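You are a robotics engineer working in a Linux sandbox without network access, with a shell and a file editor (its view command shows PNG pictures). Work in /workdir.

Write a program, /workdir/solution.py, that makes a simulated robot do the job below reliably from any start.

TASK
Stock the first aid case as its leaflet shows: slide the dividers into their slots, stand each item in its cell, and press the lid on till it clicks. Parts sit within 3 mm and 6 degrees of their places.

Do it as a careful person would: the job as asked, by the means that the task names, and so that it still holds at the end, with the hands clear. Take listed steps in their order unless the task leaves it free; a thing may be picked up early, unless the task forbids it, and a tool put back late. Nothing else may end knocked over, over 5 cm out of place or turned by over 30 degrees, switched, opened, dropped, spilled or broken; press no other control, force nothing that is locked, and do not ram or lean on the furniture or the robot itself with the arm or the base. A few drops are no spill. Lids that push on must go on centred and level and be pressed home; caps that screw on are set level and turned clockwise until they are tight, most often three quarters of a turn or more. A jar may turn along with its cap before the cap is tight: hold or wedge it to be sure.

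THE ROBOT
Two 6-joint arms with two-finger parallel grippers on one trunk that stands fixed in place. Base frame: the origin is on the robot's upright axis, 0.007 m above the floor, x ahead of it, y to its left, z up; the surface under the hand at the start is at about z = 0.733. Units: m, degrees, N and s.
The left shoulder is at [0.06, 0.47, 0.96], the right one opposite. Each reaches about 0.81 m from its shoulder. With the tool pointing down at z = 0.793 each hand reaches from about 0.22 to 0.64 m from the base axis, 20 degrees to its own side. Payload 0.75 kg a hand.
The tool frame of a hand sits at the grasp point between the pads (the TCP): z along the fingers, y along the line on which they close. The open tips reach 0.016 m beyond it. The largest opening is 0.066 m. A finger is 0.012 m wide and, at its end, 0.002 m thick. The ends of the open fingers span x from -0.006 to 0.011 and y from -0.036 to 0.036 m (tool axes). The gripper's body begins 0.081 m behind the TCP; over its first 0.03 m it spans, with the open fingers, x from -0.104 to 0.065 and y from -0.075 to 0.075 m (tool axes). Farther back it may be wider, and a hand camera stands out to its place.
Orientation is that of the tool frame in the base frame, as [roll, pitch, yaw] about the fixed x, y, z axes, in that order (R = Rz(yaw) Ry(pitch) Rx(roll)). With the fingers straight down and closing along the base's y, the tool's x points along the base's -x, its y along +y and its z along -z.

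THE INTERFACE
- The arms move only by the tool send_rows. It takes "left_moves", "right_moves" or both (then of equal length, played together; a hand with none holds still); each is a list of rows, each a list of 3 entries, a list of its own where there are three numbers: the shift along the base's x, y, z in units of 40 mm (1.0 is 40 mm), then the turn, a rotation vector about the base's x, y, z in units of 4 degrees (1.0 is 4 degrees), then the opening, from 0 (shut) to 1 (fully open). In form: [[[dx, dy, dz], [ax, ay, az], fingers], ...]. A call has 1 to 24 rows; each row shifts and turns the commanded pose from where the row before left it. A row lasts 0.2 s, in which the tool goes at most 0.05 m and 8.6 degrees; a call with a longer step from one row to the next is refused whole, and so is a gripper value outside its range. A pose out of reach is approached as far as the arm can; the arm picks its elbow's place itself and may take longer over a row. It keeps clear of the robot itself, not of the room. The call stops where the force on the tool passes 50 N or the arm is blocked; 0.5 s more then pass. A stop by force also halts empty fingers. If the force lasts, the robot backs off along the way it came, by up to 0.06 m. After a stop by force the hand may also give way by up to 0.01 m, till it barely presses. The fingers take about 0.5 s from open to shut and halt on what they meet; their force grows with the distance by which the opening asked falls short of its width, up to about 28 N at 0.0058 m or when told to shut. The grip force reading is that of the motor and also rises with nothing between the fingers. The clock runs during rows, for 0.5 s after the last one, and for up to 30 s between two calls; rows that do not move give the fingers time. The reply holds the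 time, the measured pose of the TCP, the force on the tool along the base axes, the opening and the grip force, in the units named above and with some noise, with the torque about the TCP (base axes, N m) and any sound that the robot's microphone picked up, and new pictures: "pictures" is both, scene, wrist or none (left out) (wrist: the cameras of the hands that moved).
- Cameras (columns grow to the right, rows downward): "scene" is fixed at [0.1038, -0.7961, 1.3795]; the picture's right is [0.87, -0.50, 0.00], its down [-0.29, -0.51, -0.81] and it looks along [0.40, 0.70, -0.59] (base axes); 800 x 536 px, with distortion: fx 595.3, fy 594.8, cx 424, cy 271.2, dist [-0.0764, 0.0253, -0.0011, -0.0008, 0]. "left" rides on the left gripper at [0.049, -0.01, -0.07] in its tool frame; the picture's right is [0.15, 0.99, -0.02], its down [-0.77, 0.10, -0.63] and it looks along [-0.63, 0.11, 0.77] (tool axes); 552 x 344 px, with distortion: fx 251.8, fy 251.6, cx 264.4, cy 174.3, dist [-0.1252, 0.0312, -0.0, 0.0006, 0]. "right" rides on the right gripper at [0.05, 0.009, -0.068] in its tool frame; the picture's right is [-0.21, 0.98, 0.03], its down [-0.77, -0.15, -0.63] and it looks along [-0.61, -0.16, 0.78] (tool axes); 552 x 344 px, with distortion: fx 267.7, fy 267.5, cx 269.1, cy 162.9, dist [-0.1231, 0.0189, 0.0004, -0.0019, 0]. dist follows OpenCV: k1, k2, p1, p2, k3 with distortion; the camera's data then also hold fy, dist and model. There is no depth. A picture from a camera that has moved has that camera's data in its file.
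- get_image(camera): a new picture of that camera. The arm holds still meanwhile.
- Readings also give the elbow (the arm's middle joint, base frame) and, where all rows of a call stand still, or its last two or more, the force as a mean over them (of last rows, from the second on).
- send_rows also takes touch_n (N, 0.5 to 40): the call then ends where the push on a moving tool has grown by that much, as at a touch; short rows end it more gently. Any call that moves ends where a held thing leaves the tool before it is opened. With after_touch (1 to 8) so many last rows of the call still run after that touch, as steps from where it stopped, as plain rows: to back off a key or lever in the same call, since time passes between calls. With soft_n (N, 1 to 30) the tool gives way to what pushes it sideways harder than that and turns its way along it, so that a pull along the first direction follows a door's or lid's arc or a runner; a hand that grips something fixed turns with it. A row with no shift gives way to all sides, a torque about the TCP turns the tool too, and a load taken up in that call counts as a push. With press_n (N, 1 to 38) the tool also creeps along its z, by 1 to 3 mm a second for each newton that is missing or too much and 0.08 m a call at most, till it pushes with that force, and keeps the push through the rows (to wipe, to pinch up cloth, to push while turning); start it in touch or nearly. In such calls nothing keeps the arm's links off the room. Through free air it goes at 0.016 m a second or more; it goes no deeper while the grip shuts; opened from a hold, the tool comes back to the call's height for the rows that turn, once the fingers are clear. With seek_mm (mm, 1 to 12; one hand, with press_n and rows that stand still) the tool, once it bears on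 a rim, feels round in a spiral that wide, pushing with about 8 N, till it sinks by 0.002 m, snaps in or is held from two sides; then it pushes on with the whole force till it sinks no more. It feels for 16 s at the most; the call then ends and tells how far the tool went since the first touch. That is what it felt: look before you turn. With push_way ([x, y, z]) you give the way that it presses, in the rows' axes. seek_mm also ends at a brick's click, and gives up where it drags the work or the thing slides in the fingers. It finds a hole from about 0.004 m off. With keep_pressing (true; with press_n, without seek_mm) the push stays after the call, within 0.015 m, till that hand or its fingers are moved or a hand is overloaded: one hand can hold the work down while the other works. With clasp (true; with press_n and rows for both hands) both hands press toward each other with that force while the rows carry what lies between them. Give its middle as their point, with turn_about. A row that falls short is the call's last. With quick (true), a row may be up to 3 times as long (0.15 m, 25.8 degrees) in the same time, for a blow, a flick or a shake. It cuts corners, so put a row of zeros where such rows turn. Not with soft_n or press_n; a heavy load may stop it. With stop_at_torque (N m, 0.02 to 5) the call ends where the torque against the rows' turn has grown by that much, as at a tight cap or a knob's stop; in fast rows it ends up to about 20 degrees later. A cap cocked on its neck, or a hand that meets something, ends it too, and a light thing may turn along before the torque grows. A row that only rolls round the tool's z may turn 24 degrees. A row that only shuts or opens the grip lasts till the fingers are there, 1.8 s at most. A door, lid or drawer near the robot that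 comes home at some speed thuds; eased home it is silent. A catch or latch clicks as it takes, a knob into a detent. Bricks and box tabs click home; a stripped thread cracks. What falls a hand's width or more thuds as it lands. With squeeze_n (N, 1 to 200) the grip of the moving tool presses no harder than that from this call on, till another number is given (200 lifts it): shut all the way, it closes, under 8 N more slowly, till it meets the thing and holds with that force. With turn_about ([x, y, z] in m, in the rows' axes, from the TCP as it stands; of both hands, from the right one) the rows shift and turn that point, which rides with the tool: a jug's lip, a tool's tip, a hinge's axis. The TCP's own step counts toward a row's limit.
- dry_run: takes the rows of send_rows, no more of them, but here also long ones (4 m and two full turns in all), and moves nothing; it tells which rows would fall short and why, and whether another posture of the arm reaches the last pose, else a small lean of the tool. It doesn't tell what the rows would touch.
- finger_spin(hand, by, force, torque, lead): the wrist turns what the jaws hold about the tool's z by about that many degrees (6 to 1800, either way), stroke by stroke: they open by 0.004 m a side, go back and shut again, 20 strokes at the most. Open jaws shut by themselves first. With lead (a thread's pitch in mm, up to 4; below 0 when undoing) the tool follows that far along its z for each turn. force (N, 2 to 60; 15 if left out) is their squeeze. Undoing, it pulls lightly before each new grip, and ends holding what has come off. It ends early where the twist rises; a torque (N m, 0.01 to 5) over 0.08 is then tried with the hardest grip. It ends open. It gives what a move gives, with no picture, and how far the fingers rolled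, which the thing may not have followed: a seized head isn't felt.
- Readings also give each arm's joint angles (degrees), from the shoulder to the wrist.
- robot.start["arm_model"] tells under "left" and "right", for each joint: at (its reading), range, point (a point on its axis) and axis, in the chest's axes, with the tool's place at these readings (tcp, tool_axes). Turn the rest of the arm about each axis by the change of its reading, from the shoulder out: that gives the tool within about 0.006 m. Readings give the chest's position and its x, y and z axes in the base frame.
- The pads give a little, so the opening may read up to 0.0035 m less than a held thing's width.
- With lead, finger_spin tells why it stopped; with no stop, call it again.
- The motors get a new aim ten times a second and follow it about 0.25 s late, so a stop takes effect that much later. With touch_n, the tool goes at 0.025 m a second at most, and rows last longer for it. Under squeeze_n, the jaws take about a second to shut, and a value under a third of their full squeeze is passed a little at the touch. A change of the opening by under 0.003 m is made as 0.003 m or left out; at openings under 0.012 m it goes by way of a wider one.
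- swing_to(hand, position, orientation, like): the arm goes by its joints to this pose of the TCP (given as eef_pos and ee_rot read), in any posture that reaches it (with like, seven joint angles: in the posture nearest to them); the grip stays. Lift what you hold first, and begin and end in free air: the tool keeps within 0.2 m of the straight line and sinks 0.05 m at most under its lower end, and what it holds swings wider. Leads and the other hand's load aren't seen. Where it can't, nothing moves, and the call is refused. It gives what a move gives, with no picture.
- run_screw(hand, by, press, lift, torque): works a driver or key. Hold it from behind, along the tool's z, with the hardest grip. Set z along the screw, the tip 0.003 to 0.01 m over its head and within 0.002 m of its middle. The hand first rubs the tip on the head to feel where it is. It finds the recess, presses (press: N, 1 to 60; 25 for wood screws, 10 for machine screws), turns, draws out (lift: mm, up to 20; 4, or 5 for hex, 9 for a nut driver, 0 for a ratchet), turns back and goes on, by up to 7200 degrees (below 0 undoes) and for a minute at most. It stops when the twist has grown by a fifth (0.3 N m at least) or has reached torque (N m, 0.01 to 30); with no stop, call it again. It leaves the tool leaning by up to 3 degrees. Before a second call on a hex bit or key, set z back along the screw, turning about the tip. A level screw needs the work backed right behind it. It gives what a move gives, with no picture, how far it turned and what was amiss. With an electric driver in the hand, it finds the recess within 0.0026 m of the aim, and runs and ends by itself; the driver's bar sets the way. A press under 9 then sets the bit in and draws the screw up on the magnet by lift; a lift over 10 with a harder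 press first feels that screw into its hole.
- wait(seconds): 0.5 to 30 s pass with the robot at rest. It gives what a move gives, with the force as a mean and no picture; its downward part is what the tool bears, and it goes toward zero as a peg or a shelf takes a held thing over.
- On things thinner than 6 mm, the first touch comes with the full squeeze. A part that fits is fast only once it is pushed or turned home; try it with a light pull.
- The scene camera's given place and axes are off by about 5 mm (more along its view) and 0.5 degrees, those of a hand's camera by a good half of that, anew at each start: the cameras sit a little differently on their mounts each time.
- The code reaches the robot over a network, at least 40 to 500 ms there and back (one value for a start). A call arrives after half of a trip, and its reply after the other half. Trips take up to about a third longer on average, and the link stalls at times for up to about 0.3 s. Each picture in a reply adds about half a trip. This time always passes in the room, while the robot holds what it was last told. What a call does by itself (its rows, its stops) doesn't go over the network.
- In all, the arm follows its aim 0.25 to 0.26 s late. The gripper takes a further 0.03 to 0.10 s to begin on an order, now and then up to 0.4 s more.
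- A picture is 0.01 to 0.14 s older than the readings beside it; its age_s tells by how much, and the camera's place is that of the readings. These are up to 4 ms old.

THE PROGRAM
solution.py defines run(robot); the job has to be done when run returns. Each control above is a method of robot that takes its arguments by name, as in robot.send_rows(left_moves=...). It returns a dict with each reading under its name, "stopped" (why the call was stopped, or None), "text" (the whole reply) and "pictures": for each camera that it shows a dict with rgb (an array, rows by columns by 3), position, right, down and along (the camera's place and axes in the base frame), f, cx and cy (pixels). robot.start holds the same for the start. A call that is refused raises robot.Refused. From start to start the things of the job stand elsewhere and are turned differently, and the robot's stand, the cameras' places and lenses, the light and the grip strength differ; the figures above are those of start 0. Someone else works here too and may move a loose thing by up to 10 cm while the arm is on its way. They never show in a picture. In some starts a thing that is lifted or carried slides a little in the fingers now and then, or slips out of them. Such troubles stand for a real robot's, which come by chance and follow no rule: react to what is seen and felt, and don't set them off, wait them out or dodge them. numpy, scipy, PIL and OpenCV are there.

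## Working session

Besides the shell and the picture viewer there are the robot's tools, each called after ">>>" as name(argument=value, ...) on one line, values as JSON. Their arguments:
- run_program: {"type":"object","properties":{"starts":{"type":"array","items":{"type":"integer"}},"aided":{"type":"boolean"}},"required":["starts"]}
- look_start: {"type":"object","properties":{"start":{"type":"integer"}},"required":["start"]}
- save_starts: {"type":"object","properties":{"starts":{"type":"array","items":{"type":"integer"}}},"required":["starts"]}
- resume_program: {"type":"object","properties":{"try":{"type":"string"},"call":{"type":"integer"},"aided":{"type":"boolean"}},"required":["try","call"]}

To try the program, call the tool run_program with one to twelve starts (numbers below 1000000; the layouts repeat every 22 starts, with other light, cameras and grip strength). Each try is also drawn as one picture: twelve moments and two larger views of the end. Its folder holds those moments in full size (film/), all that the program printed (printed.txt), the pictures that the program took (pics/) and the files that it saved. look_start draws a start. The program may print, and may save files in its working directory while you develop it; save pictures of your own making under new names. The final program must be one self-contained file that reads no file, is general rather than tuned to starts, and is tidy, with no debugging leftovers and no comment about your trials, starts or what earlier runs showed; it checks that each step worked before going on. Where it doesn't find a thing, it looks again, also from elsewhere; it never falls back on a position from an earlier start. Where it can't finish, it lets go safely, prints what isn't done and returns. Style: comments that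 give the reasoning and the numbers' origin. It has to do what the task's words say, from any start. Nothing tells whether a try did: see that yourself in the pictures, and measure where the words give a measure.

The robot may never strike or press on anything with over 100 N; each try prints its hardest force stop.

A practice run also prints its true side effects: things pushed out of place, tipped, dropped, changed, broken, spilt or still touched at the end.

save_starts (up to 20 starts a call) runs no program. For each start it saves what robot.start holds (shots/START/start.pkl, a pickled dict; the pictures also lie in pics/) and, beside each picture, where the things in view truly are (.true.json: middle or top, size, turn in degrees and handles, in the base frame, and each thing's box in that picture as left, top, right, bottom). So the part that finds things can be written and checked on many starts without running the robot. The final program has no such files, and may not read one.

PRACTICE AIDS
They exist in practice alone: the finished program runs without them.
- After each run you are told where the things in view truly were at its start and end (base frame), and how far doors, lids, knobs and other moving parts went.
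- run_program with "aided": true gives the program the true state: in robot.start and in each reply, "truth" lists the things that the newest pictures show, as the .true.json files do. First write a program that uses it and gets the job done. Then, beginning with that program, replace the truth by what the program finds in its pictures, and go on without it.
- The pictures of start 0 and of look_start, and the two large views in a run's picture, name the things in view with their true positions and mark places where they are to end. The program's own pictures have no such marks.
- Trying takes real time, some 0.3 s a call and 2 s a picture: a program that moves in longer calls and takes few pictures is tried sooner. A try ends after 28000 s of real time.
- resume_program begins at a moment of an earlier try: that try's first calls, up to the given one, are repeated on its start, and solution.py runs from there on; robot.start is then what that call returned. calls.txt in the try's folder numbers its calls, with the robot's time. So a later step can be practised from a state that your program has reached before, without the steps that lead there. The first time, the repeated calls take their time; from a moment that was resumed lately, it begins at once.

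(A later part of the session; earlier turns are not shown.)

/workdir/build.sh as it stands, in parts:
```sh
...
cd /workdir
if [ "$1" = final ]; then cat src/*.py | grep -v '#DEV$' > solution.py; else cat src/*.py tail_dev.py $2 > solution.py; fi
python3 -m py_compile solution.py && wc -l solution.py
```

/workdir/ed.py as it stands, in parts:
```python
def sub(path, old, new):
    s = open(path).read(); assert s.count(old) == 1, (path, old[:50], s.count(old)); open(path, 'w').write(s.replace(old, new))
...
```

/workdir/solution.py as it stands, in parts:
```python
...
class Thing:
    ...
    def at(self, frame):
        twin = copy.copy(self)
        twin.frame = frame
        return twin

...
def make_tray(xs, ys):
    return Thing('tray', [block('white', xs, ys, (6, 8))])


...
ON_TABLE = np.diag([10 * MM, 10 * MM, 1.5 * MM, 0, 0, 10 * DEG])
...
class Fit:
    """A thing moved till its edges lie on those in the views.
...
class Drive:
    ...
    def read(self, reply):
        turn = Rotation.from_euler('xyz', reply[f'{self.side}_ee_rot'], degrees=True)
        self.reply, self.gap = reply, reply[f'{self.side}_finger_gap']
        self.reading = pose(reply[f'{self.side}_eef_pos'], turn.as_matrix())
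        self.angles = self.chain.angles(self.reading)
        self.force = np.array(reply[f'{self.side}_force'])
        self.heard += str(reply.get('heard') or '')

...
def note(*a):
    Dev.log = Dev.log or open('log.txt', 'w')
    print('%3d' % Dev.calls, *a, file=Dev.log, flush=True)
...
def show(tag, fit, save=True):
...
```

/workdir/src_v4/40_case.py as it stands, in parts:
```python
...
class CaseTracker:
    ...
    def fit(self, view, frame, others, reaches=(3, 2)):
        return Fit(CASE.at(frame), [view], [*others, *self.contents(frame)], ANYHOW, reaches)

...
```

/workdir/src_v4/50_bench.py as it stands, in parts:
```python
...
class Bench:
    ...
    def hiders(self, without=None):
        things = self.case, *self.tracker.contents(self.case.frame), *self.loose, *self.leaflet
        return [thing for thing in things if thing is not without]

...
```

>>> resume_program(try="056_start301", call=435, aided=true)

```text
start 301: the program ran to its end; ended at 1165 s after 31 calls; force stops 0; side effects: none; picture: runs/057_start301/film.png
truly, at the start (base frame, m): first aid case middle [0.506, 0.132, 0.765], turned -84.0 degrees; case divider middle [0.377, -0.146, 0.773], turned 110.0 degrees; case divider middle [0.386, -0.188, 0.773], turned -56.0 degrees; case divider middle [0.407, -0.26, 0.773], turned 111.0 degrees; case divider middle [0.441, -0.312, 0.773], turned 122.0 degrees; case divider middle [0.436, -0.142, 0.773], turned 111.0 degrees; case divider middle [0.465, -0.206, 0.773], turned 112.0 degrees; case divider middle [0.475, -0.23, 0.773], turned 105.0 degrees; case divider middle [0.501, -0.327, 0.773], turned 93.0 degrees; eye wash bottle middle [0.24, 0.392, 0.785], turned -23.0 degrees; burn gel jar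 middle [0.32, 0.499, 0.779], turned 2.0 degrees; bandage strip box middle [0.43, 0.314, 0.784], turned 98.0 degrees; gauze pad box middle [0.397, 0.522, 0.78], turned 78.0 degrees; elastic bandage middle [0.265, 0.291, 0.778]; exam glove box middle [0.417, 0.426, 0.782], turned -68.0 degrees; iodine bottle middle [0.327, 0.356, 0.786], turned 68.0 degrees
truly, at the end (base frame, m): first aid case middle [0.34, 0.064, 0.765], turned -66.0 degrees; case divider middle [0.351, 0.124, 0.775], turned 114.0 degrees; case divider middle [0.298, 0.073, 0.775], turned -66.0 degrees; case divider middle [0.339, -0.019, 0.775], turned 114.0 degrees; case divider middle [0.309, 0.05, 0.775], turned 114.0 degrees; case divider middle [0.372, 0.079, 0.775], turned 114.0 degrees; case divider middle [0.277, 0.118, 0.775], turned 114.0 degrees; case divider middle [0.413, -0.013, 0.775], turned 114.0 degrees; case divider middle [0.392, 0.033, 0.775], turned 114.0 degrees; eye wash bottle middle [0.267, 0.141, 0.787], turned -89.0 degrees; burn gel jar middle [0.288, 0.095, 0.781], turned -69.0 degrees; bandage strip box middle [0.303, 0.062, 0.786], turned 113.0 degrees; gauze pad box middle [0.323, 0.015, 0.782], turned -66.0 degrees; elastic bandage middle [0.347, -0.042, 0.78]; exam glove box middle [0.337, 0.158, 0.784], turned -66.0 degrees; iodine bottle middle [0.362, 0.101, 0.788], turned 78.0 degrees
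The case is stocked and its lid has clicked home.
calls 466 cpu 6
```

>>> resume_program(try="056_start302", call=441, aided=true)

```text
start 302: the program ran to its end; ended at 1286 s after 31 calls; force stops 0; side effects: none; picture: runs/058_start302/film.png
truly, at the start (base frame, m): first aid case middle [0.459, 0.116, 0.752], turned -80.0 degrees; case divider middle [0.368, -0.126, 0.759], turned 91.0 degrees; case divider middle [0.388, -0.233, 0.759], turned 109.0 degrees; case divider middle [0.399, -0.276, 0.759], turned 102.0 degrees; case divider middle [0.399, -0.323, 0.759], turned 108.0 degrees; case divider middle [0.437, -0.111, 0.759], turned 101.0 degrees; case divider middle [0.457, -0.219, 0.759], turned 91.0 degrees; case divider middle [0.459, -0.287, 0.759], turned 98.0 degrees; case divider middle [0.47, -0.339, 0.759], turned 101.0 degrees; eye wash bottle middle [0.361, 0.332, 0.771], turned 136.0 degrees; burn gel jar middle [0.256, 0.437, 0.765], turned -120.0 degrees; bandage strip box middle [0.445, 0.333, 0.77], turned -18.0 degrees; gauze pad box middle [0.406, 0.466, 0.766], turned 99.0 degrees; elastic bandage middle [0.345, 0.422, 0.764]; exam glove box middle [0.423, 0.393, 0.768], turned -168.0 degrees; iodine bottle middle [0.298, 0.363, 0.772], turned 55.0 degrees
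truly, at the end (base frame, m): first aid case middle [0.392, 0.046, 0.752], turned 12.0 degrees; case divider middle [0.335, 0.07, 0.761], turned -168.0 degrees; case divider middle [0.375, 0.006, 0.761], turned -168.0 degrees; case divider middle [0.482, 0.102, 0.761], turned -168.0 degrees; case divider middle [0.473, 0.028, 0.761], turned -168.0 degrees; case divider middle [0.384, 0.08, 0.761], turned -168.0 degrees; case divider middle [0.434, 0.091, 0.761], turned -168.0 degrees; case divider middle [0.4, 0.012, 0.761], turned -168.0 degrees; case divider middle [0.326, -0.004, 0.761], turned -168.0 degrees; eye wash bottle middle [0.302, -0.009, 0.773], turned 160.0 degrees; burn gel jar middle [0.35, 0.002, 0.767], turned 85.0 degrees; bandage strip box middle [0.387, 0.01, 0.772], turned 12.0 degrees; gauze pad box middle [0.437, 0.021, 0.768], turned 12.0 degrees; elastic bandage middle [0.497, 0.034, 0.766]; exam glove box middle [0.298, 0.063, 0.77], turned -168.0 degrees; iodine bottle middle [0.36, 0.076, 0.774], turned 83.0 degrees
The case is stocked and its lid has clicked home.
calls 472 cpu 6
```

```bash
cd /workdir && for f in 057_start301 058_start302; do grep -v "truth\|SEAT\|fit after" runs/$f/log.txt | cut -c1-130 | awk '/take lid/{p=1} p' | grep -v "draw in"; done
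```

```text
437 take lid right (587.9 -172.2 747.4 y-71.3 t0.0) cost 3.9 tip [-3.1  4.  69.1] axis [-25.9  33.  -90.8]
440    fit before (587.3 -173.9 748.0 y108.7 t0.3) s0.90 c1.00 n199
440    shift [-0.5 -1.7  0.7  0.1  0.3  0. ]
442    fit before (587.2 -173.9 748.5 y108.6 t0.3) s0.92 c1.00 n151
442    shift [-0.1 -0.1  0.4 -0.   0.1 -0.2]
443       feel [ 0.3 -0.7  1.2 -0.1 -0.1  0. ]
445    gap 17.0 23.6
449    fit held (291.7 71.9 861.0 y-65.0 t15.6) s0.88 c1.00 n104
449    in hand [-0.2 16.7  3.4 12.1 -0.2  1.2]
449    fit case (334.7 63.9 746.1 y-66.1 t0.5) s0.72 c1.00 n223
449    surprise 1.0
450    fit held (334.0 63.1 841.7 y-66.4 t3.3) s0.85 c1.00 n104
450    in hand [ 0.2 -0.   0.1 -0.  -0.2 -0. ]
450    fit near (334.8 63.9 746.9 y-66.1 t0.1) s0.69 c0.99 n118
452       feel [-0.1  0.1  0.9 -0.3 -0.1 -0.2]
453       feel [-0.9  0.4 -0.  -0.2 -0.  -0.2]
454       feel [-1.1  0.   0.1 -0.3 -0.1 -0.2]
454    lid [ 2.3 -3.4 11.1  3.   1.3 -0.2] [ 0.5 -1.1  2.7]
455       feel [ 0.3 -0.1  0.7 -0.   0.  -0.1]
455    lid [-1.7  2.  10.7  2.9  1.6 -0.1] [ -7.8 -15.   -0.5]
456       feel [0.2 0.1 2.1 0.2 0.1 0. ]
456    lid [-1.8  1.7  1.1 -0.   0.2  0. ] [ -8.9 -16.5   1.1]
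457       feel [ 0.6  0.9  4.1  0.2 -0.2  0. ]
457    lid [-0.6  1.4  0.1  0.3  0.   0. ] [ 9.3 16.1 -0.6]
458    press 12 [-3.6 -6.7 12.1] [336.3  58.8 854.4]
459    press 22 [ 8.9 14.  20.7] [336.7  57.5 849.5]
460    press 29 [ 2.   1.9 25.1] [336.8  57.6 849.3]
461 TEXT heard: snap
461    press 34 [ 2.6  3.5 31.3] [337.1  58.4 848.8]
462    weight 0.79
466 TEXT taken
466 FINAL ela[-0.4,-2.0]
444 take lid right (586.1 -202.0 736.0 y101.3 t0.0) cost 4.7 tip [-2.1 -4.  68.9] axis [-17.4 -33.7 -92.5]
447    fit before (586.8 -201.7 735.5 y101.5 t0.1) s0.89 c1.00 n137
447    shift [ 0.7  0.4 -0.4  0.   0.1  0.2]
449    fit before (586.7 -201.8 735.8 y101.5 t0.2) s0.88 c1.00 n153
449    shift [-0.1 -0.1  0.3 -0.1  0.  -0.1]
450       feel [ 0.1  0.4 -0.4  0.   0.2 -0.1]
452    gap 16.1 33.4
456    fit held (334.0 62.2 880.8 y-167.0 t14.1) s0.79 c0.97 n99
456    in hand [ -0.1 -14.7   2.6 -10.7   0.2   0.3]
456    fit case (393.7 48.4 732.8 y12.1 t1.0) s0.66 c1.00 n191
456    surprise 2.3
457    fit held (395.8 43.9 828.1 y-167.6 t2.0) s0.83 c0.99 n95
457    in hand [ 0.4  2.2 -0.1  1.6 -0.6  0.1]
457    fit near (393.9 48.6 732.3 y12.4 t0.2) s0.62 c0.97 n124
459       feel [ 0.8 -0.8 -0.4  0.  -0.1 -0.2]
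460       feel [ 1.4  0.2 -0.7 -0.1 -0.1 -0.1]
461       feel [ 1.2 -0.4 -0.5 -0.1 -0.2 -0.1]
461    lid [ 1.1  3.3 10.6 -2.9  1.7 -0.1] [3.  2.9 3. ]
462       feel [ 1.1 -2.7 -1.8 -0.5  0.3 -0.4]
462    lid [-1.9  1.7  8.3 -2.6  1.2 -0.4] [-10.4 -18.6  -2. ]
463       feel [ 0.7 -0.7  2.7 -0.1 -0.   0.1]
463    lid [-2.  -0.5  1.7  0.1 -0.   0.1] [-13.5 -20.5   2.2]
464       feel [ 0.9  0.5  4.2  0.1 -0.4  0.2]
464    lid [-1.5 -0.4  0.2 -0.   0.4  0.2] [11.3 17.5 -1.8]
465    press 12 [-5.  -7.4 13.6] [389.9  47.  839.8]
466 TEXT heard: snap
466    press 22 [ 3.5  5.6 20.8] [390.   46.9 838.7]
467    weight 1.21
472 TEXT taken
472 FINAL exa[-0.7,1.7]
```

```bash
cd /workdir && ./build.sh final && awk 'length>120{print FILENAME": "FNR": "length}' solution.py; grep -n "note(\|show(\|compare(\|DEV\|truth\|open(\|brief(\|mmdeg\|print(" solution.py; cat > tidy.py <<'E'
import ast,collections,re
src=open('solution.py').read(); tree=ast.parse(src)
words=collections.Counter(re.findall(r'[A-Za-z_]\w*',re.sub(r'""".*?"""|#[^\n]*','',src,flags=re.S)))
defs=set()
for n in ast.walk(tree):
    if isinstance(n,(ast.FunctionDef,ast.ClassDef)): defs.add(n.name)
    elif isinstance(n,ast.Name) and isinstance(n.ctx,ast.Store): defs.add(n.id)
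    elif isinstance(n,ast.Attribute) and isinstance(n.ctx,ast.Store): defs.add(n.attr)
    elif isinstance(n,ast.arg): defs.add(n.arg)
    elif isinstance(n,ast.alias): defs.add(n.asname or n.name)
print('used once:',sorted(d for d in defs if words[d]<2))
for f in ast.walk(tree):
    if isinstance(f,ast.FunctionDef):
        st={n.id for n in ast.walk(f) if isinstance(n,ast.Name) and isinstance(n.ctx,ast.Store)}|{a.arg for a in f.args.args}
        ld={n.id for n in ast.walk(f) if isinstance(n,ast.Name) and isinstance(n.ctx,ast.Load)}
        if st-ld-{'_','self'}: print(f.name,st-ld)
import builtins
ld={n.id for n in ast.walk(tree) if isinstance(n,ast.Name) and isinstance(n.ctx,ast.Load)}
print('undefined:',ld-defs-set(dir(builtins)))
E
python3 tidy.py; sed -n 1,60p solution.py; grep -v '#DEV$' src/40_case.py; grep -v '#DEV$' src/42_leaflet.py; grep -v '#DEV$' src/50_bench.py
```

```text
2126 solution.py
2109:        print(f'Trying again, as {mishap}.')
2118:        print('The case is stocked and its lid has clicked home.')
2121:        print(f'Not done, as {trouble}. Still to be put in place: {left}.')
used once: ['run']
undefined: {'refusal', 'trouble', 'mishap'}
"""Stocks the first aid case as its leaflet shows: the dividers, then the items, then the lid.

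The arms are soft and their readings are some millimetres and degrees off, which is more than the parts
allow. So everything is located by matching its shape to the edges in the hands' pictures, and each fine
move is aimed from a close picture that shows the fingers, the part and its goal together.

1. Views of the case from all round calibrate each arm; then the leaflet is read and the parts are found.
2. The case is slid to where the arms reach all of its cells.
3. Each part is picked up, measured in the fingers, put in, and checked in fresh views. What has been
   moved or has slipped is searched for, and what sits badly is shifted in its cell or put in anew.
4. After a last check of all items the lid is pressed on till its click is heard.
"""

import collections
import contextlib
import copy
import functools
import itertools

import cv2
import numpy as np
from scipy import linalg, ndimage
from scipy.sparse import csgraph
from scipy.spatial import ConvexHull
from scipy.spatial.transform import Rotation

MM = 0.001
DEG = np.pi / 180
UP = np.array([0.0, 0.0, 1.0])
OPEN = 66 * MM


class Stuck(Exception):
    """The job can't be finished."""


class Mishap(Stuck):
    """A step went wrong, but may be tried again."""


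# ----------------------------------------------------------------------------
# Poses (4 x 4 matrices) and solids
# ----------------------------------------------------------------------------

def pose(place=(0, 0, 0), turn=(0, 0, 0)):
    """The pose with this origin and this rotation (a rotation vector or a matrix)."""
    out = np.eye(4)
    turn = np.asarray(turn, float)
    out[:3, :3] = turn if turn.ndim == 2 else cv2.Rodrigues(turn)[0]
    out[:3, 3] = place
    return out


def upright(x, y, z, yaw=0.0):
    return pose((x, y, z), (0, 0, yaw))


def inverse(frame):
    return pose(-frame[:3, :3].T @ frame[:3, 3], frame[:3, :3].T)



# ----------------------------------------------------------------------------
# The case, which also serves as the target that both arms are calibrated on
# ----------------------------------------------------------------------------

JOLTED = np.diag([5 * MM, 5 * MM, 4 * MM, 0.8 * DEG, 0.8 * DEG, 2 * DEG])


class CaseTracker:
    """Where the case is, and the zeros of the twelve joints that make all views of it agree.

    The case stands level, so it also gives the true vertical and the table's height.
    """

    def __init__(self, arms):
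        self.arms = arms
        self.seated = {}        # for each seat that is filled, the part as it sits in the case
        zeros = np.tile([1, 1, 1.2, 2.2, 2.2, 2.2], 2) * DEG
        self.estimate = Estimate(np.r_[np.zeros(12), 0.5, 0.08, 0.74, -90 * DEG], np.r_[zeros, 1, 1, 8 * MM, 1])
        self.publish()

    @property
    def table(self):
        return self.estimate.mean[14]

    def publish(self):
        self.case = CASE.at(upright(*self.estimate.mean[12:]))
        for arm, zeros in zip(self.arms, self.estimate.mean[:12].reshape(2, 6)):
            arm.zeros = zeros.copy()

    def doubt(self, shift, turn, frame=None):
        """The case may have been moved by so much, from where it was or from this pose."""
        if frame is not None:
            self.estimate.mean[[12, 13, 15]] = *frame[:2, 3], yaw_of(frame)
        self.estimate.loosen(slice(12, 16), [shift, shift, 0, turn])
        self.publish()

    def contents(self, frame):
        return [part.at(frame @ part.frame) for part in self.seated.values()]

    def fit(self, view, frame, others, reaches=(3, 2)):
        return Fit(CASE.at(frame), [view], [*others, *self.contents(frame)], ANYHOW, reaches)

    def match(self, view, frame, others, margin=0.005):
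        """The best fit near this pose. The ribs repeat, so one unit to either side is tried too."""
        frame = best_fit(CASE.at(frame), [view], [*others, *self.contents(frame)], JOLTED).thing.frame
        fit = self.fit(view, frame, others)
        while True:
            beside = [self.fit(view, fit.thing.frame @ pose((side * PITCH * MM, 0, 0)), others) for side in (-1, 1)]
            best = max(beside, key=lambda fit: fit.quality)
            if best.quality < fit.quality + margin:
                return fit
            fit = best

    def search(self, view, half_width, others):
        """The best fits so far around; an arm not yet calibrated sees the case higher or lower."""
        scan, yaws = Scan([view], self.case.place, half_width), yaw_of(self.case.frame) + np.arange(-60, 61, 3) * DEG
        guesses = [guess.frame for height in self.table + np.array([-14, 0, 14]) * MM
                   for guess in scan.candidates(CASE.at(pose((0, 0, height))), yaws, 3)]
        fits = sorted((self.fit(view, guess, others, (6, 4, 2)) for guess in guesses),
                      key=lambda fit: fit.quality * fit.count ** 0.5)
        return [self.match(view, fit.thing.frame, others) for fit in fits[-2:] if fit.count > 80]

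    def absorb(self, view, fit):
        """Takes in a sighting, unless it has the case off the table or tilted."""
        tool, jacobian = view.arm.chain.forward(view.angles + view.arm.zeros)
        lever = np.eye(6)
        lever[:3, 3:] = np.cross(np.eye(3), fit.thing.place - tool[:3, 3]).T
        terms = np.zeros((6, 16))
        first = 6 * self.arms.index(view.arm)
        terms[:, first:first + 6] = -lever @ jacobian
        terms[[0, 1, 2, 5], [12, 13, 14, 15]] = 1
        noise = fit.covariance + lever @ np.diag(spread(0.5 * MM, 0.15 * DEG) ** 2) @ lever.T
        miss = step_to(self.case.frame, fit.thing.frame)
        if self.estimate.surprise(terms, miss, noise) > 6:      # it has been moved
            self.doubt(0.05, 20 * DEG)
        if self.estimate.surprise(terms, miss, noise) > 14:
            return False
        self.estimate.update(terms, miss, noise)
        self.publish()
        view.refresh()
        return True


# ----------------------------------------------------------------------------
# The leaflet
# ----------------------------------------------------------------------------

def seat_at(row, units):
    """The pose, in the case, of a part whose middle is so many units from the row's left end."""
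    return pose(np.array([(units - UNITS / 2) * PITCH, row * ROW, FLOOR]) * MM)


def read_drawing(view, leaflet):
    """The dividers and the items, each at its seat, from the drawing; None if it isn't clear.

    The items fill both rows from end to end, so the order is sought whose colours fit best.
    """
    def shade(xs, ys):
        points = np.stack(np.meshgrid(xs, ys, 0.0), -1)[:, :, 0] * PANEL_SCALE
        rgb, shown = view.rectified(carry(leaflet.frame @ PANEL, points))
        return rgb.mean((0, 1)), shown.mean()

    light, visible = shade(np.linspace(-0.12, 0.12, 60), np.linspace(-0.06, 0.06, 30))
    lengths = {item.name: int(np.ceil(item.size[0] / MM / PITCH)) for item in ITEMS}

    @functools.lru_cache(maxsize=None)
    def cell(item, filled):
        row, first = (FAR, NEAR)[filled // UNITS], filled % UNITS
        last = first + lengths[item.name]
        seat, steps = seat_at(row, (first + last) / 2), np.linspace(-0.31, 0.31, 9)
        ink = shade(seat[0, 3] + steps * item.size[0], seat[1, 3] + steps * item.size[1])[0] / light
        misfit = np.sum((ink - INKS[item.colour]) ** 2) if last <= UNITS else np.inf
        return misfit, (item.at(seat),) + (DIVIDER.at(seat_at(row, last)),) * (last < UNITS)

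    @functools.lru_cache(maxsize=None)
    def best(items, filled):
        orders = [(cell(item, filled), best(items - {item}, filled + lengths[item.name])) for item in items]
        return min(((one[0] + rest[0], one[1] + rest[1]) for one, rest in orders),
                   key=lambda order: order[0], default=(0, ()))

    misfit, seats = best(frozenset(ITEMS), 0)
    if misfit > 0.3 or visible < 0.97:
        return None
    # The fingers sink into the soft roll, so they wouldn't pass its neighbour: it is the first item to go in.
    return sorted(seats, key=lambda seat: (seat.kind is not DIVIDER, not seat.soft))


# ----------------------------------------------------------------------------
# What is known of the table, and the looking that it takes
# ----------------------------------------------------------------------------

# Ways to look at a place: slant from the vertical, bearing from the shoulder's, and roll (degrees).
SIGHTS = np.array(list(itertools.product(range(5, 66, 10), range(-75, 76, 15), range(-60, 61, 15))))
ALL_ROUND = [(20, 0, 0), (45, -40, 40), (30, -30, -50), (45, 40, -40), (30, 30, 50)]
FROM_ABOVE = [(5, 0, 0), (25, -45, 15), (25, 45, -15)]
NUDGED = np.diag([4 * MM, 4 * MM, 2 * MM, 0.5 * DEG, 0.5 * DEG, 3 * DEG])
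SHIFTED = np.diag([4 * MM, 4 * MM, 3 * MM, 0, 0, 5 * DEG])
TUMBLED = np.diag([5 * MM, 5 * MM, 6 * MM, 10 * DEG, 10 * DEG, 6 * DEG])


class Bench:
    def __init__(self, robot):
        self.left, self.right = self.arms = [Arm(robot, side) for side in ('left', 'right')]
        self.tracker = CaseTracker(self.arms)
        self.unseen = [UNSEEN.at(self.case.frame)]
        self.trays, self.leaflet = [], []
        self.seats = []         # all parts as they are to sit in the case, in the order of the work
        self.seated = self.tracker.seated
        self.loose = []         # parts that have been found and aren't in their seats
        self.gripped = set()    # the kinds of part that the fingers have closed on
        self.borders = None     # of the part of the table that is known to be there
        self.at_work = list(self.arms)

    @property
    def case(self):
        return self.tracker.case

    @property
    def empty_seats(self):
        return [seat for seat in self.seats if seat not in self.seated]

    @property
    def missing(self):
        return (collections.Counter(seat.kind for seat in self.empty_seats)
                - collections.Counter(thing.kind for thing in self.loose))

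    @property
    def free_arms(self):
        return [arm for arm in self.arms if not arm.held]

    def is_outside(self, thing):
        return self.case.distance([thing.place])[0] > 0.01

    def hiders(self, without=None):
        things = self.case, *self.tracker.contents(self.case.frame), *self.loose, *self.leaflet
        return [thing for thing in things if thing is not without]

    def terrain(self, without=None):
        return Terrain(self.tracker.table, [DECK, *self.hiders(without), *self.trays, *self.unseen])

    def park(self, arm):
        up = arm.chain.within_reach(raised(arm.tool, max(0, self.tracker.table + 0.2 - arm.tool[2, 3])))
        arm.cross(up, arm.home)
        self.at_work.remove(arm)

    def has_room(self, arm, tool):
        return arm.chain.reaches(tool) and self.terrain().clearance(tool, arm.skin(arm.gap, load=False))[0] > 0

    def travel(self, arm, goal, **options):
        """Goes up, across at the least height that clears everything, and down. One arm works at a time."""
        for other in set(self.at_work) - {arm}:
            self.park(other)
        self.at_work = [arm]
        terrain, skin = self.terrain(), arm.skin(max(arm.gap, arm.opening))
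        slip = 0.015 if arm.held else 0         # with the margin, as far as a load can slide down in the fingers
        for height in max(arm.tool[2, 3], goal[2, 3]) + np.arange(0, 0.2, 0.015):
            ends = [arm.chain.within_reach(raised(end, height - end[2, 3])) for end in (arm.tool, goal)]
            if terrain.clearance(raised(arm.chain.line(*ends, 0.012), -slip), skin).min() > 0.02:
                break
        corners = [corner for corner, end in zip(ends, (arm.tool, goal)) if corner[2, 3] > end[2, 3] + MM]
        arm.cross(*corners, goal, **options)

    def look(self, arm, place, distance, sight):
        """A view of the place, taken as nearly in the given way as the arm can."""
        axis = unit(TIP / 2 - arm.mount[:3, 3])         # the line of sight between the fingers
        plumb = pose(turn=unit(np.cross(UP, DOWN @ axis)) * np.arccos(axis[2]))[:3, :3] @ DOWN
        bearing = np.arctan2(*(place - arm.chain.shoulder)[1::-1])
        slant, turn, roll = SIGHTS.T * DEG
        tools = np.tile(np.eye(4), (5, len(SIGHTS), 1, 1))
        tools[..., :3, :3] = Rotation.from_euler('ZYZ', np.c_[bearing + turn, -slant, roll]).as_matrix() @ plumb
        stretches = np.array([[1], [1.15], [1.3], [1.55], [1.9]])
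        aims = arm.mount[:3, 3] + axis * stretches * distance
        tools[..., :3, 3] = place - np.einsum('knij,kj->kni', tools[..., :3, :3], aims)
        costs = np.sum(((SIGHTS - sight) / [20, 45, 45]) ** 2, 1) + ((stretches - 1) / 0.3) ** 2
        fair = arm.chain.slack(tools) > 2 * DEG
        tools = tools[fair][np.argsort(costs[fair])]
        terrain, skin = self.terrain(), arm.skin(OPEN)
        for tool in tools:
            if terrain.clearance(tool, skin)[0] > 0.02:
                arm.opening = OPEN
                self.travel(arm, tool, pictures='wrist')
                return arm.view()
        return None

    def looks(self, arm, place, distance, sights):
        return (view for sight in sights if (view := self.look(arm, place, distance, sight)))

    def sight_case(self, view, wide=False):
        """The case's pose as this view has it, or None. A `wide` search needs all of it in view."""
        held = view.arm.held
        others = self.loose + ([held.sign.at(view.tool @ held.frame)] if held else [])
        fit = self.tracker.match(view, self.case.frame, others, 0.005 if wide else 0.06)
        if wide:
            if fit.support < 0.66:
                fit = max([fit, *self.tracker.search(view, 0.33, others)], key=lambda fit: fit.quality)
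            found = fit.support > 0.58 and fit.count > 100
        else:
            self.tracker.doubt(2 * MM, 1 * DEG)
            found = fit.support > 0.5 and np.linalg.norm(fit.thing.place - self.case.place) < 16 * MM
        if found and fit.count > 50 and self.tracker.absorb(view, fit):
            return Fit(self.case, [view], fit.others, NUDGED, (4, 3, 2)).thing.frame
        return None

    def find_case(self):
        for arm in sorted(self.free_arms, key=lambda arm: arm not in self.at_work):
            for view in self.looks(arm, self.case.middle, 0.3, FROM_ABOVE):
                before = self.case.place
                if self.sight_case(view, wide=True) is not None and np.linalg.norm(self.case.place - before) < 0.015:
                    return
        raise Mishap('the case is not to be seen')

    def calibrate(self, arm):
        """Finds the camera's mount and white, and the joints' zeros, in views of the case all round."""
        views, whites = [], []
        mounted = False
        for sight in ALL_ROUND[:1] + ALL_ROUND * 2:
            view = self.look(arm, self.case.middle, 0.26 if views else 0.36, sight)
            mounted = mounted or view and arm.find_mount([view])
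            if view and mounted and self.sight_case(view, wide=True) is not None:
                views.append(view)
                rgb = covered(view, self.case)['white'] * arm.white
                rgb = rgb[rgb.max(1) < 248]
                rgb = rgb[rgb.sum(1) >= np.median(rgb.sum(1))]
                whites.append(np.median(rgb / rgb.mean(1, keepdims=True), 0))
                arm.white = np.median(whites, 0)
                self.unseen = [UNSEEN.at(self.case.frame)]
                if len(views) > len(ALL_ROUND):
                    for view in views:
                        view.refresh()
                    return views
        raise Mishap(f'the case is not to be seen from the {arm.side} hand')

    def spot(self, thing, views):
        """The best fit of a big thing that stands on the table, within 20 cm and 40 degrees of its pose."""
        yaws = yaw_of(thing.frame) + np.arange(-40, 41, 2) * DEG
        guesses = Scan(views, thing.place, 0.33).candidates(thing.at(pose(self.tracker.table * UP)), yaws, 24)
        fit = max((Fit(guess, views, self.hiders(), ON_TABLE, (12, 8, 4, 3)) for guess in (thing, *guesses)
                   if np.linalg.norm(guess.place - thing.place) < 0.2), key=lambda fit: fit.evidence)
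        return fit

    def measure_tray(self, tray, views):
        """The trays come in various sizes, so each side is shifted to where the views confirm it best."""
        frame = raised(tray.frame, self.tracker.table - tray.place[2])
        sides = np.transpose(span(tray.size[:2] / MM))
        for side in np.eye(4).reshape(4, 2, 2):
            sides = max((sides + by * side for by in range(-24, 25, 3)), key=lambda sides: Fit(
                make_tray(*sides).at(frame), views, self.loose, 0.02 * ON_TABLE, (3,)).support)
        tray = make_tray(*sides).at(frame)
        return tray

    def read_leaflet(self, views):
        """The parts at their seats, once two views of the drawing agree on them."""
        guess, readings = LEAFLET.at(self.case.frame @ pose((0, 0.2, 0))), []
        for sight in ((55, 0, 0), (55, -30, 0), (45, 30, 0)):
            views += self.looks(self.right, guess.place + 0.05 * UP, 0.3, [sight])
            fit = self.spot(guess, views)
            if fit.support > 0.7:
                break
        self.leaflet = [fit.thing]
        for arm in self.right, self.left:
            sights = (55, 0, 0), (45, arm.sign * 30, 0), (35, 0, 15), (55, -arm.sign * 30, 0)
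            for view in self.looks(arm, (fit.thing.frame @ PANEL)[:3, 3], 0.2, sights):
                close = Fit(fit.thing, [view], (), np.diag(spread(3 * MM, 0.5 * DEG)), (6, 3, 2))
                if close.support > 0.6 and (seats := read_drawing(view, close.thing)):
                    readings.append([seat.name for seat in seats])
                    if readings[-1] in readings[:-1]:
                        return seats
        raise Mishap('the leaflet cannot be read')

    def recognise(self, parts, views, place, fallen=False, least=0.0):
        """Adds such missing parts as the views show round the place, in this quality, to the loose ones."""
        scan, fits, parts = Scan(views, place, 0.26), [], list(filter(self.missing.get, parts))
        for part in dict.fromkeys(parts + [part.squeezed for part in parts if part in self.gripped]):
            # What has fallen may lie on any face, also in the case or on top of it.
            rests = [raised(rest, height * MM) for rest in part.rests for height in (0, 18, RIM)]
            for rest in rests if fallen else rests[:1]:
                yaws = np.arange(0, 360 if tilt_of(rest) else 180 if len(part.turns) == 2 else 1, 5) * DEG
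                resting = part.at(raised(rest, self.tracker.table + TRAY_FLOOR))
                for guess in scan.candidates(resting, yaws, 4 + sum(seat.kind is part.kind for seat in self.seats)):
                    fits.append(best_fit(guess, views, self.hiders(), TUMBLED if fallen else SHIFTED))
        for fit in sorted(fits, key=lambda fit: -fit.quality):
            thing, inner, others = fit.thing, fit.thing.inner_points, self.hiders()
            # No two things are in one place, and a thin divider mustn't be found again just beside itself.
            overlaps = (other.distance(inner) < (5 if other.name == thing.name else 1) * MM for other in others)
            if self.missing[thing.kind] and all(overlap.mean() < 0.2 for overlap in overlaps):
                if fallen and self.is_outside(thing) and tilt_of(thing.frame) < 7 * DEG:        # it can't float
                    standing = upright(*thing.place[:2], self.tracker.table + TRAY_FLOOR, yaw_of(thing.frame))
                    thing = best_fit(thing.at(standing), views, others, SHIFTED).thing
                fit = Fit(thing, views, others, SHIFTED, (3, 2))
                sign = Fit(thing.sign.at(fit.thing.frame), views, others, SHIFTED, (2,))    # the lid's body is faint
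                if sign.confirmed and sign.count > 40 and fit.support + sign.support > 1 and sign.quality > least:
                    self.loose.append(fit.thing)

    def survey(self):
        """Finds the case, the leaflet behind it, and the trays with the parts to its right and left."""
        self.trays, self.leaflet, self.loose = [], [], []
        for arm in list(self.at_work):
            self.park(arm)
        self.calibrate(self.left)
        self.seats = self.read_leaflet(self.calibrate(self.right)) + [LID.at(LID_SEAT)]
        for arm, parts in ((self.right, [DIVIDER, LID]), (self.left, ITEMS)):
            tray = TRAYS[arm.side].at(self.case.frame @ pose((-arm.sign * 0.31, -0.05, 0)))
            views = list(self.looks(arm, tray.place, 0.38, FROM_ABOVE[:1]))
            tray = self.spot(tray, views).thing
            views += self.looks(arm, carry(tray.frame, [0, -tray.size[1] / 5, 0]), 0.3, FROM_ABOVE)
            self.recognise(parts, views, tray.place)
            middle = np.mean([thing.place for thing in self.loose if thing.kind in parts] or [tray.place], 0)
            tray = self.spot(tray.at(pose(middle - tray.place) @ tray.frame), views).thing
            if np.linalg.norm(tray.place - middle) > 0.12:
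                raise Mishap(f'no tray shows under the parts on the {arm.side}')
            self.trays.append(self.measure_tray(tray, views))
        # The trays stand on the table, so all that lies between them is table too.
        corners = np.concatenate([carry(thing.frame, thing.corners) for thing in (*self.trays, self.case)])
        self.borders = ConvexHull(corners[:, :2]).equations

    def search(self, near):
        """Looks for the missing parts: first near the place, then on the trays, then farther out."""
        places = [near, *(tray.place for tray in self.trays), self.case.place]
        places += [place + (x, y, 0) for place in places[:3] for x, y in ((0, 0.15), (0, -0.15))]
        for place in places:
            if not self.missing:
                return
            place = np.r_[place[:2], self.tracker.table]
            arm = min(self.free_arms, key=lambda arm: np.linalg.norm(place - arm.chain.shoulder))
            if not (views := list(self.looks(arm, place, 0.3, FROM_ABOVE))):
                continue
            # Whatever moved one part may have moved its neighbours and their tray.
            for thing in [thing for thing in self.loose if np.linalg.norm(thing.place - place) < 0.2]:
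                fit = best_fit(thing, views, self.hiders(thing), NUDGED)
                if fit.count > 40:
                    self.loose.remove(thing)
                    self.loose += [fit.thing] * bool(fit.confirmed)
            for k, tray in enumerate(self.trays):
                if np.linalg.norm(tray.place - place) < 0.2 and (fit := self.spot(tray, views)).support > 0.55:
                    self.trays[k] = fit.thing
            # A box on its side fits fairly as one that stands; but among many poses some fit fairly by chance.
            for fallen, least in (False, 0.62), (True, 0.42), (False, 0):
                self.recognise(self.missing, views, place, fallen, least)
```

```bash
cd /workdir && grep -n -A3 "key=lambda fit: fit.evidence" src/50_bench.py; grep -n -A3 "tray = make_tray" src/50_bench.py; python3 - <<'E'
import ast
t=ast.parse(open('/workdir/solution.py').read())
for f in ast.walk(t):
    for name in ('body','orelse'):
        b=getattr(f,name,None)
        if isinstance(b,list):
            for x,y in zip(b,b[1:]):
                if isinstance(x,ast.Assign) and isinstance(y,ast.Return) and isinstance(y.value,ast.Name) and isinstance(x.targets[0],ast.Name) and x.targets[0].id==y.value.id: print(x.lineno)
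E
```

```text
155:                   if np.linalg.norm(guess.place - thing.place) < 0.2), key=lambda fit: fit.evidence)
156-        show(thing.name, fit)  #DEV
157-        return fit
158-
166:        tray = make_tray(*sides).at(frame)
167-        show('tray', Fit(tray, views, self.loose, 0.02 * ON_TABLE, (3,))); note('   sides', sides.ravel())  #DEV
168-        return tray
169-
1538
1549
```

```bash
cd /workdir && python3 - <<'E'
from ed import sub
sub('src/50_bench.py', """        fit = max((Fit(guess, views, self.hiders(), ON_TABLE, (12, 8, 4, 3)) for guess in (thing, *guesses)
                   if np.linalg.norm(guess.place - thing.place) < 0.2), key=lambda fit: fit.evidence)
        show(thing.name, fit)  #DEV
        return fit
""", """        return max((Fit(guess, views, self.hiders(), ON_TABLE, (12, 8, 4, 3)) for guess in (thing, *guesses)
                    if np.linalg.norm(guess.place - thing.place) < 0.2), key=lambda fit: fit.evidence)
""")
sub('src/50_bench.py', """        tray = make_tray(*sides).at(frame)
        show('tray', Fit(tray, views, self.loose, 0.02 * ON_TABLE, (3,))); note('   sides', sides.ravel())  #DEV
        return tray
""", """        return make_tray(*sides).at(frame)
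""")
sub('src/40_case.py', """    The case stands level, so it also gives the true vertical and the table's height.
""", """    The case stands level, so it also gives the true vertical and the table's height. Till it has been seen,
    it is looked for ahead of the robot, on a table of the usual height.
""")
E
./build.sh final && python3 tidy.py && awk 'length>120' solution.py; cp solution.py final_v3.py
```

```text
2125 solution.py
used once: ['run']
undefined: {'refusal', 'trouble', 'mishap'}
```

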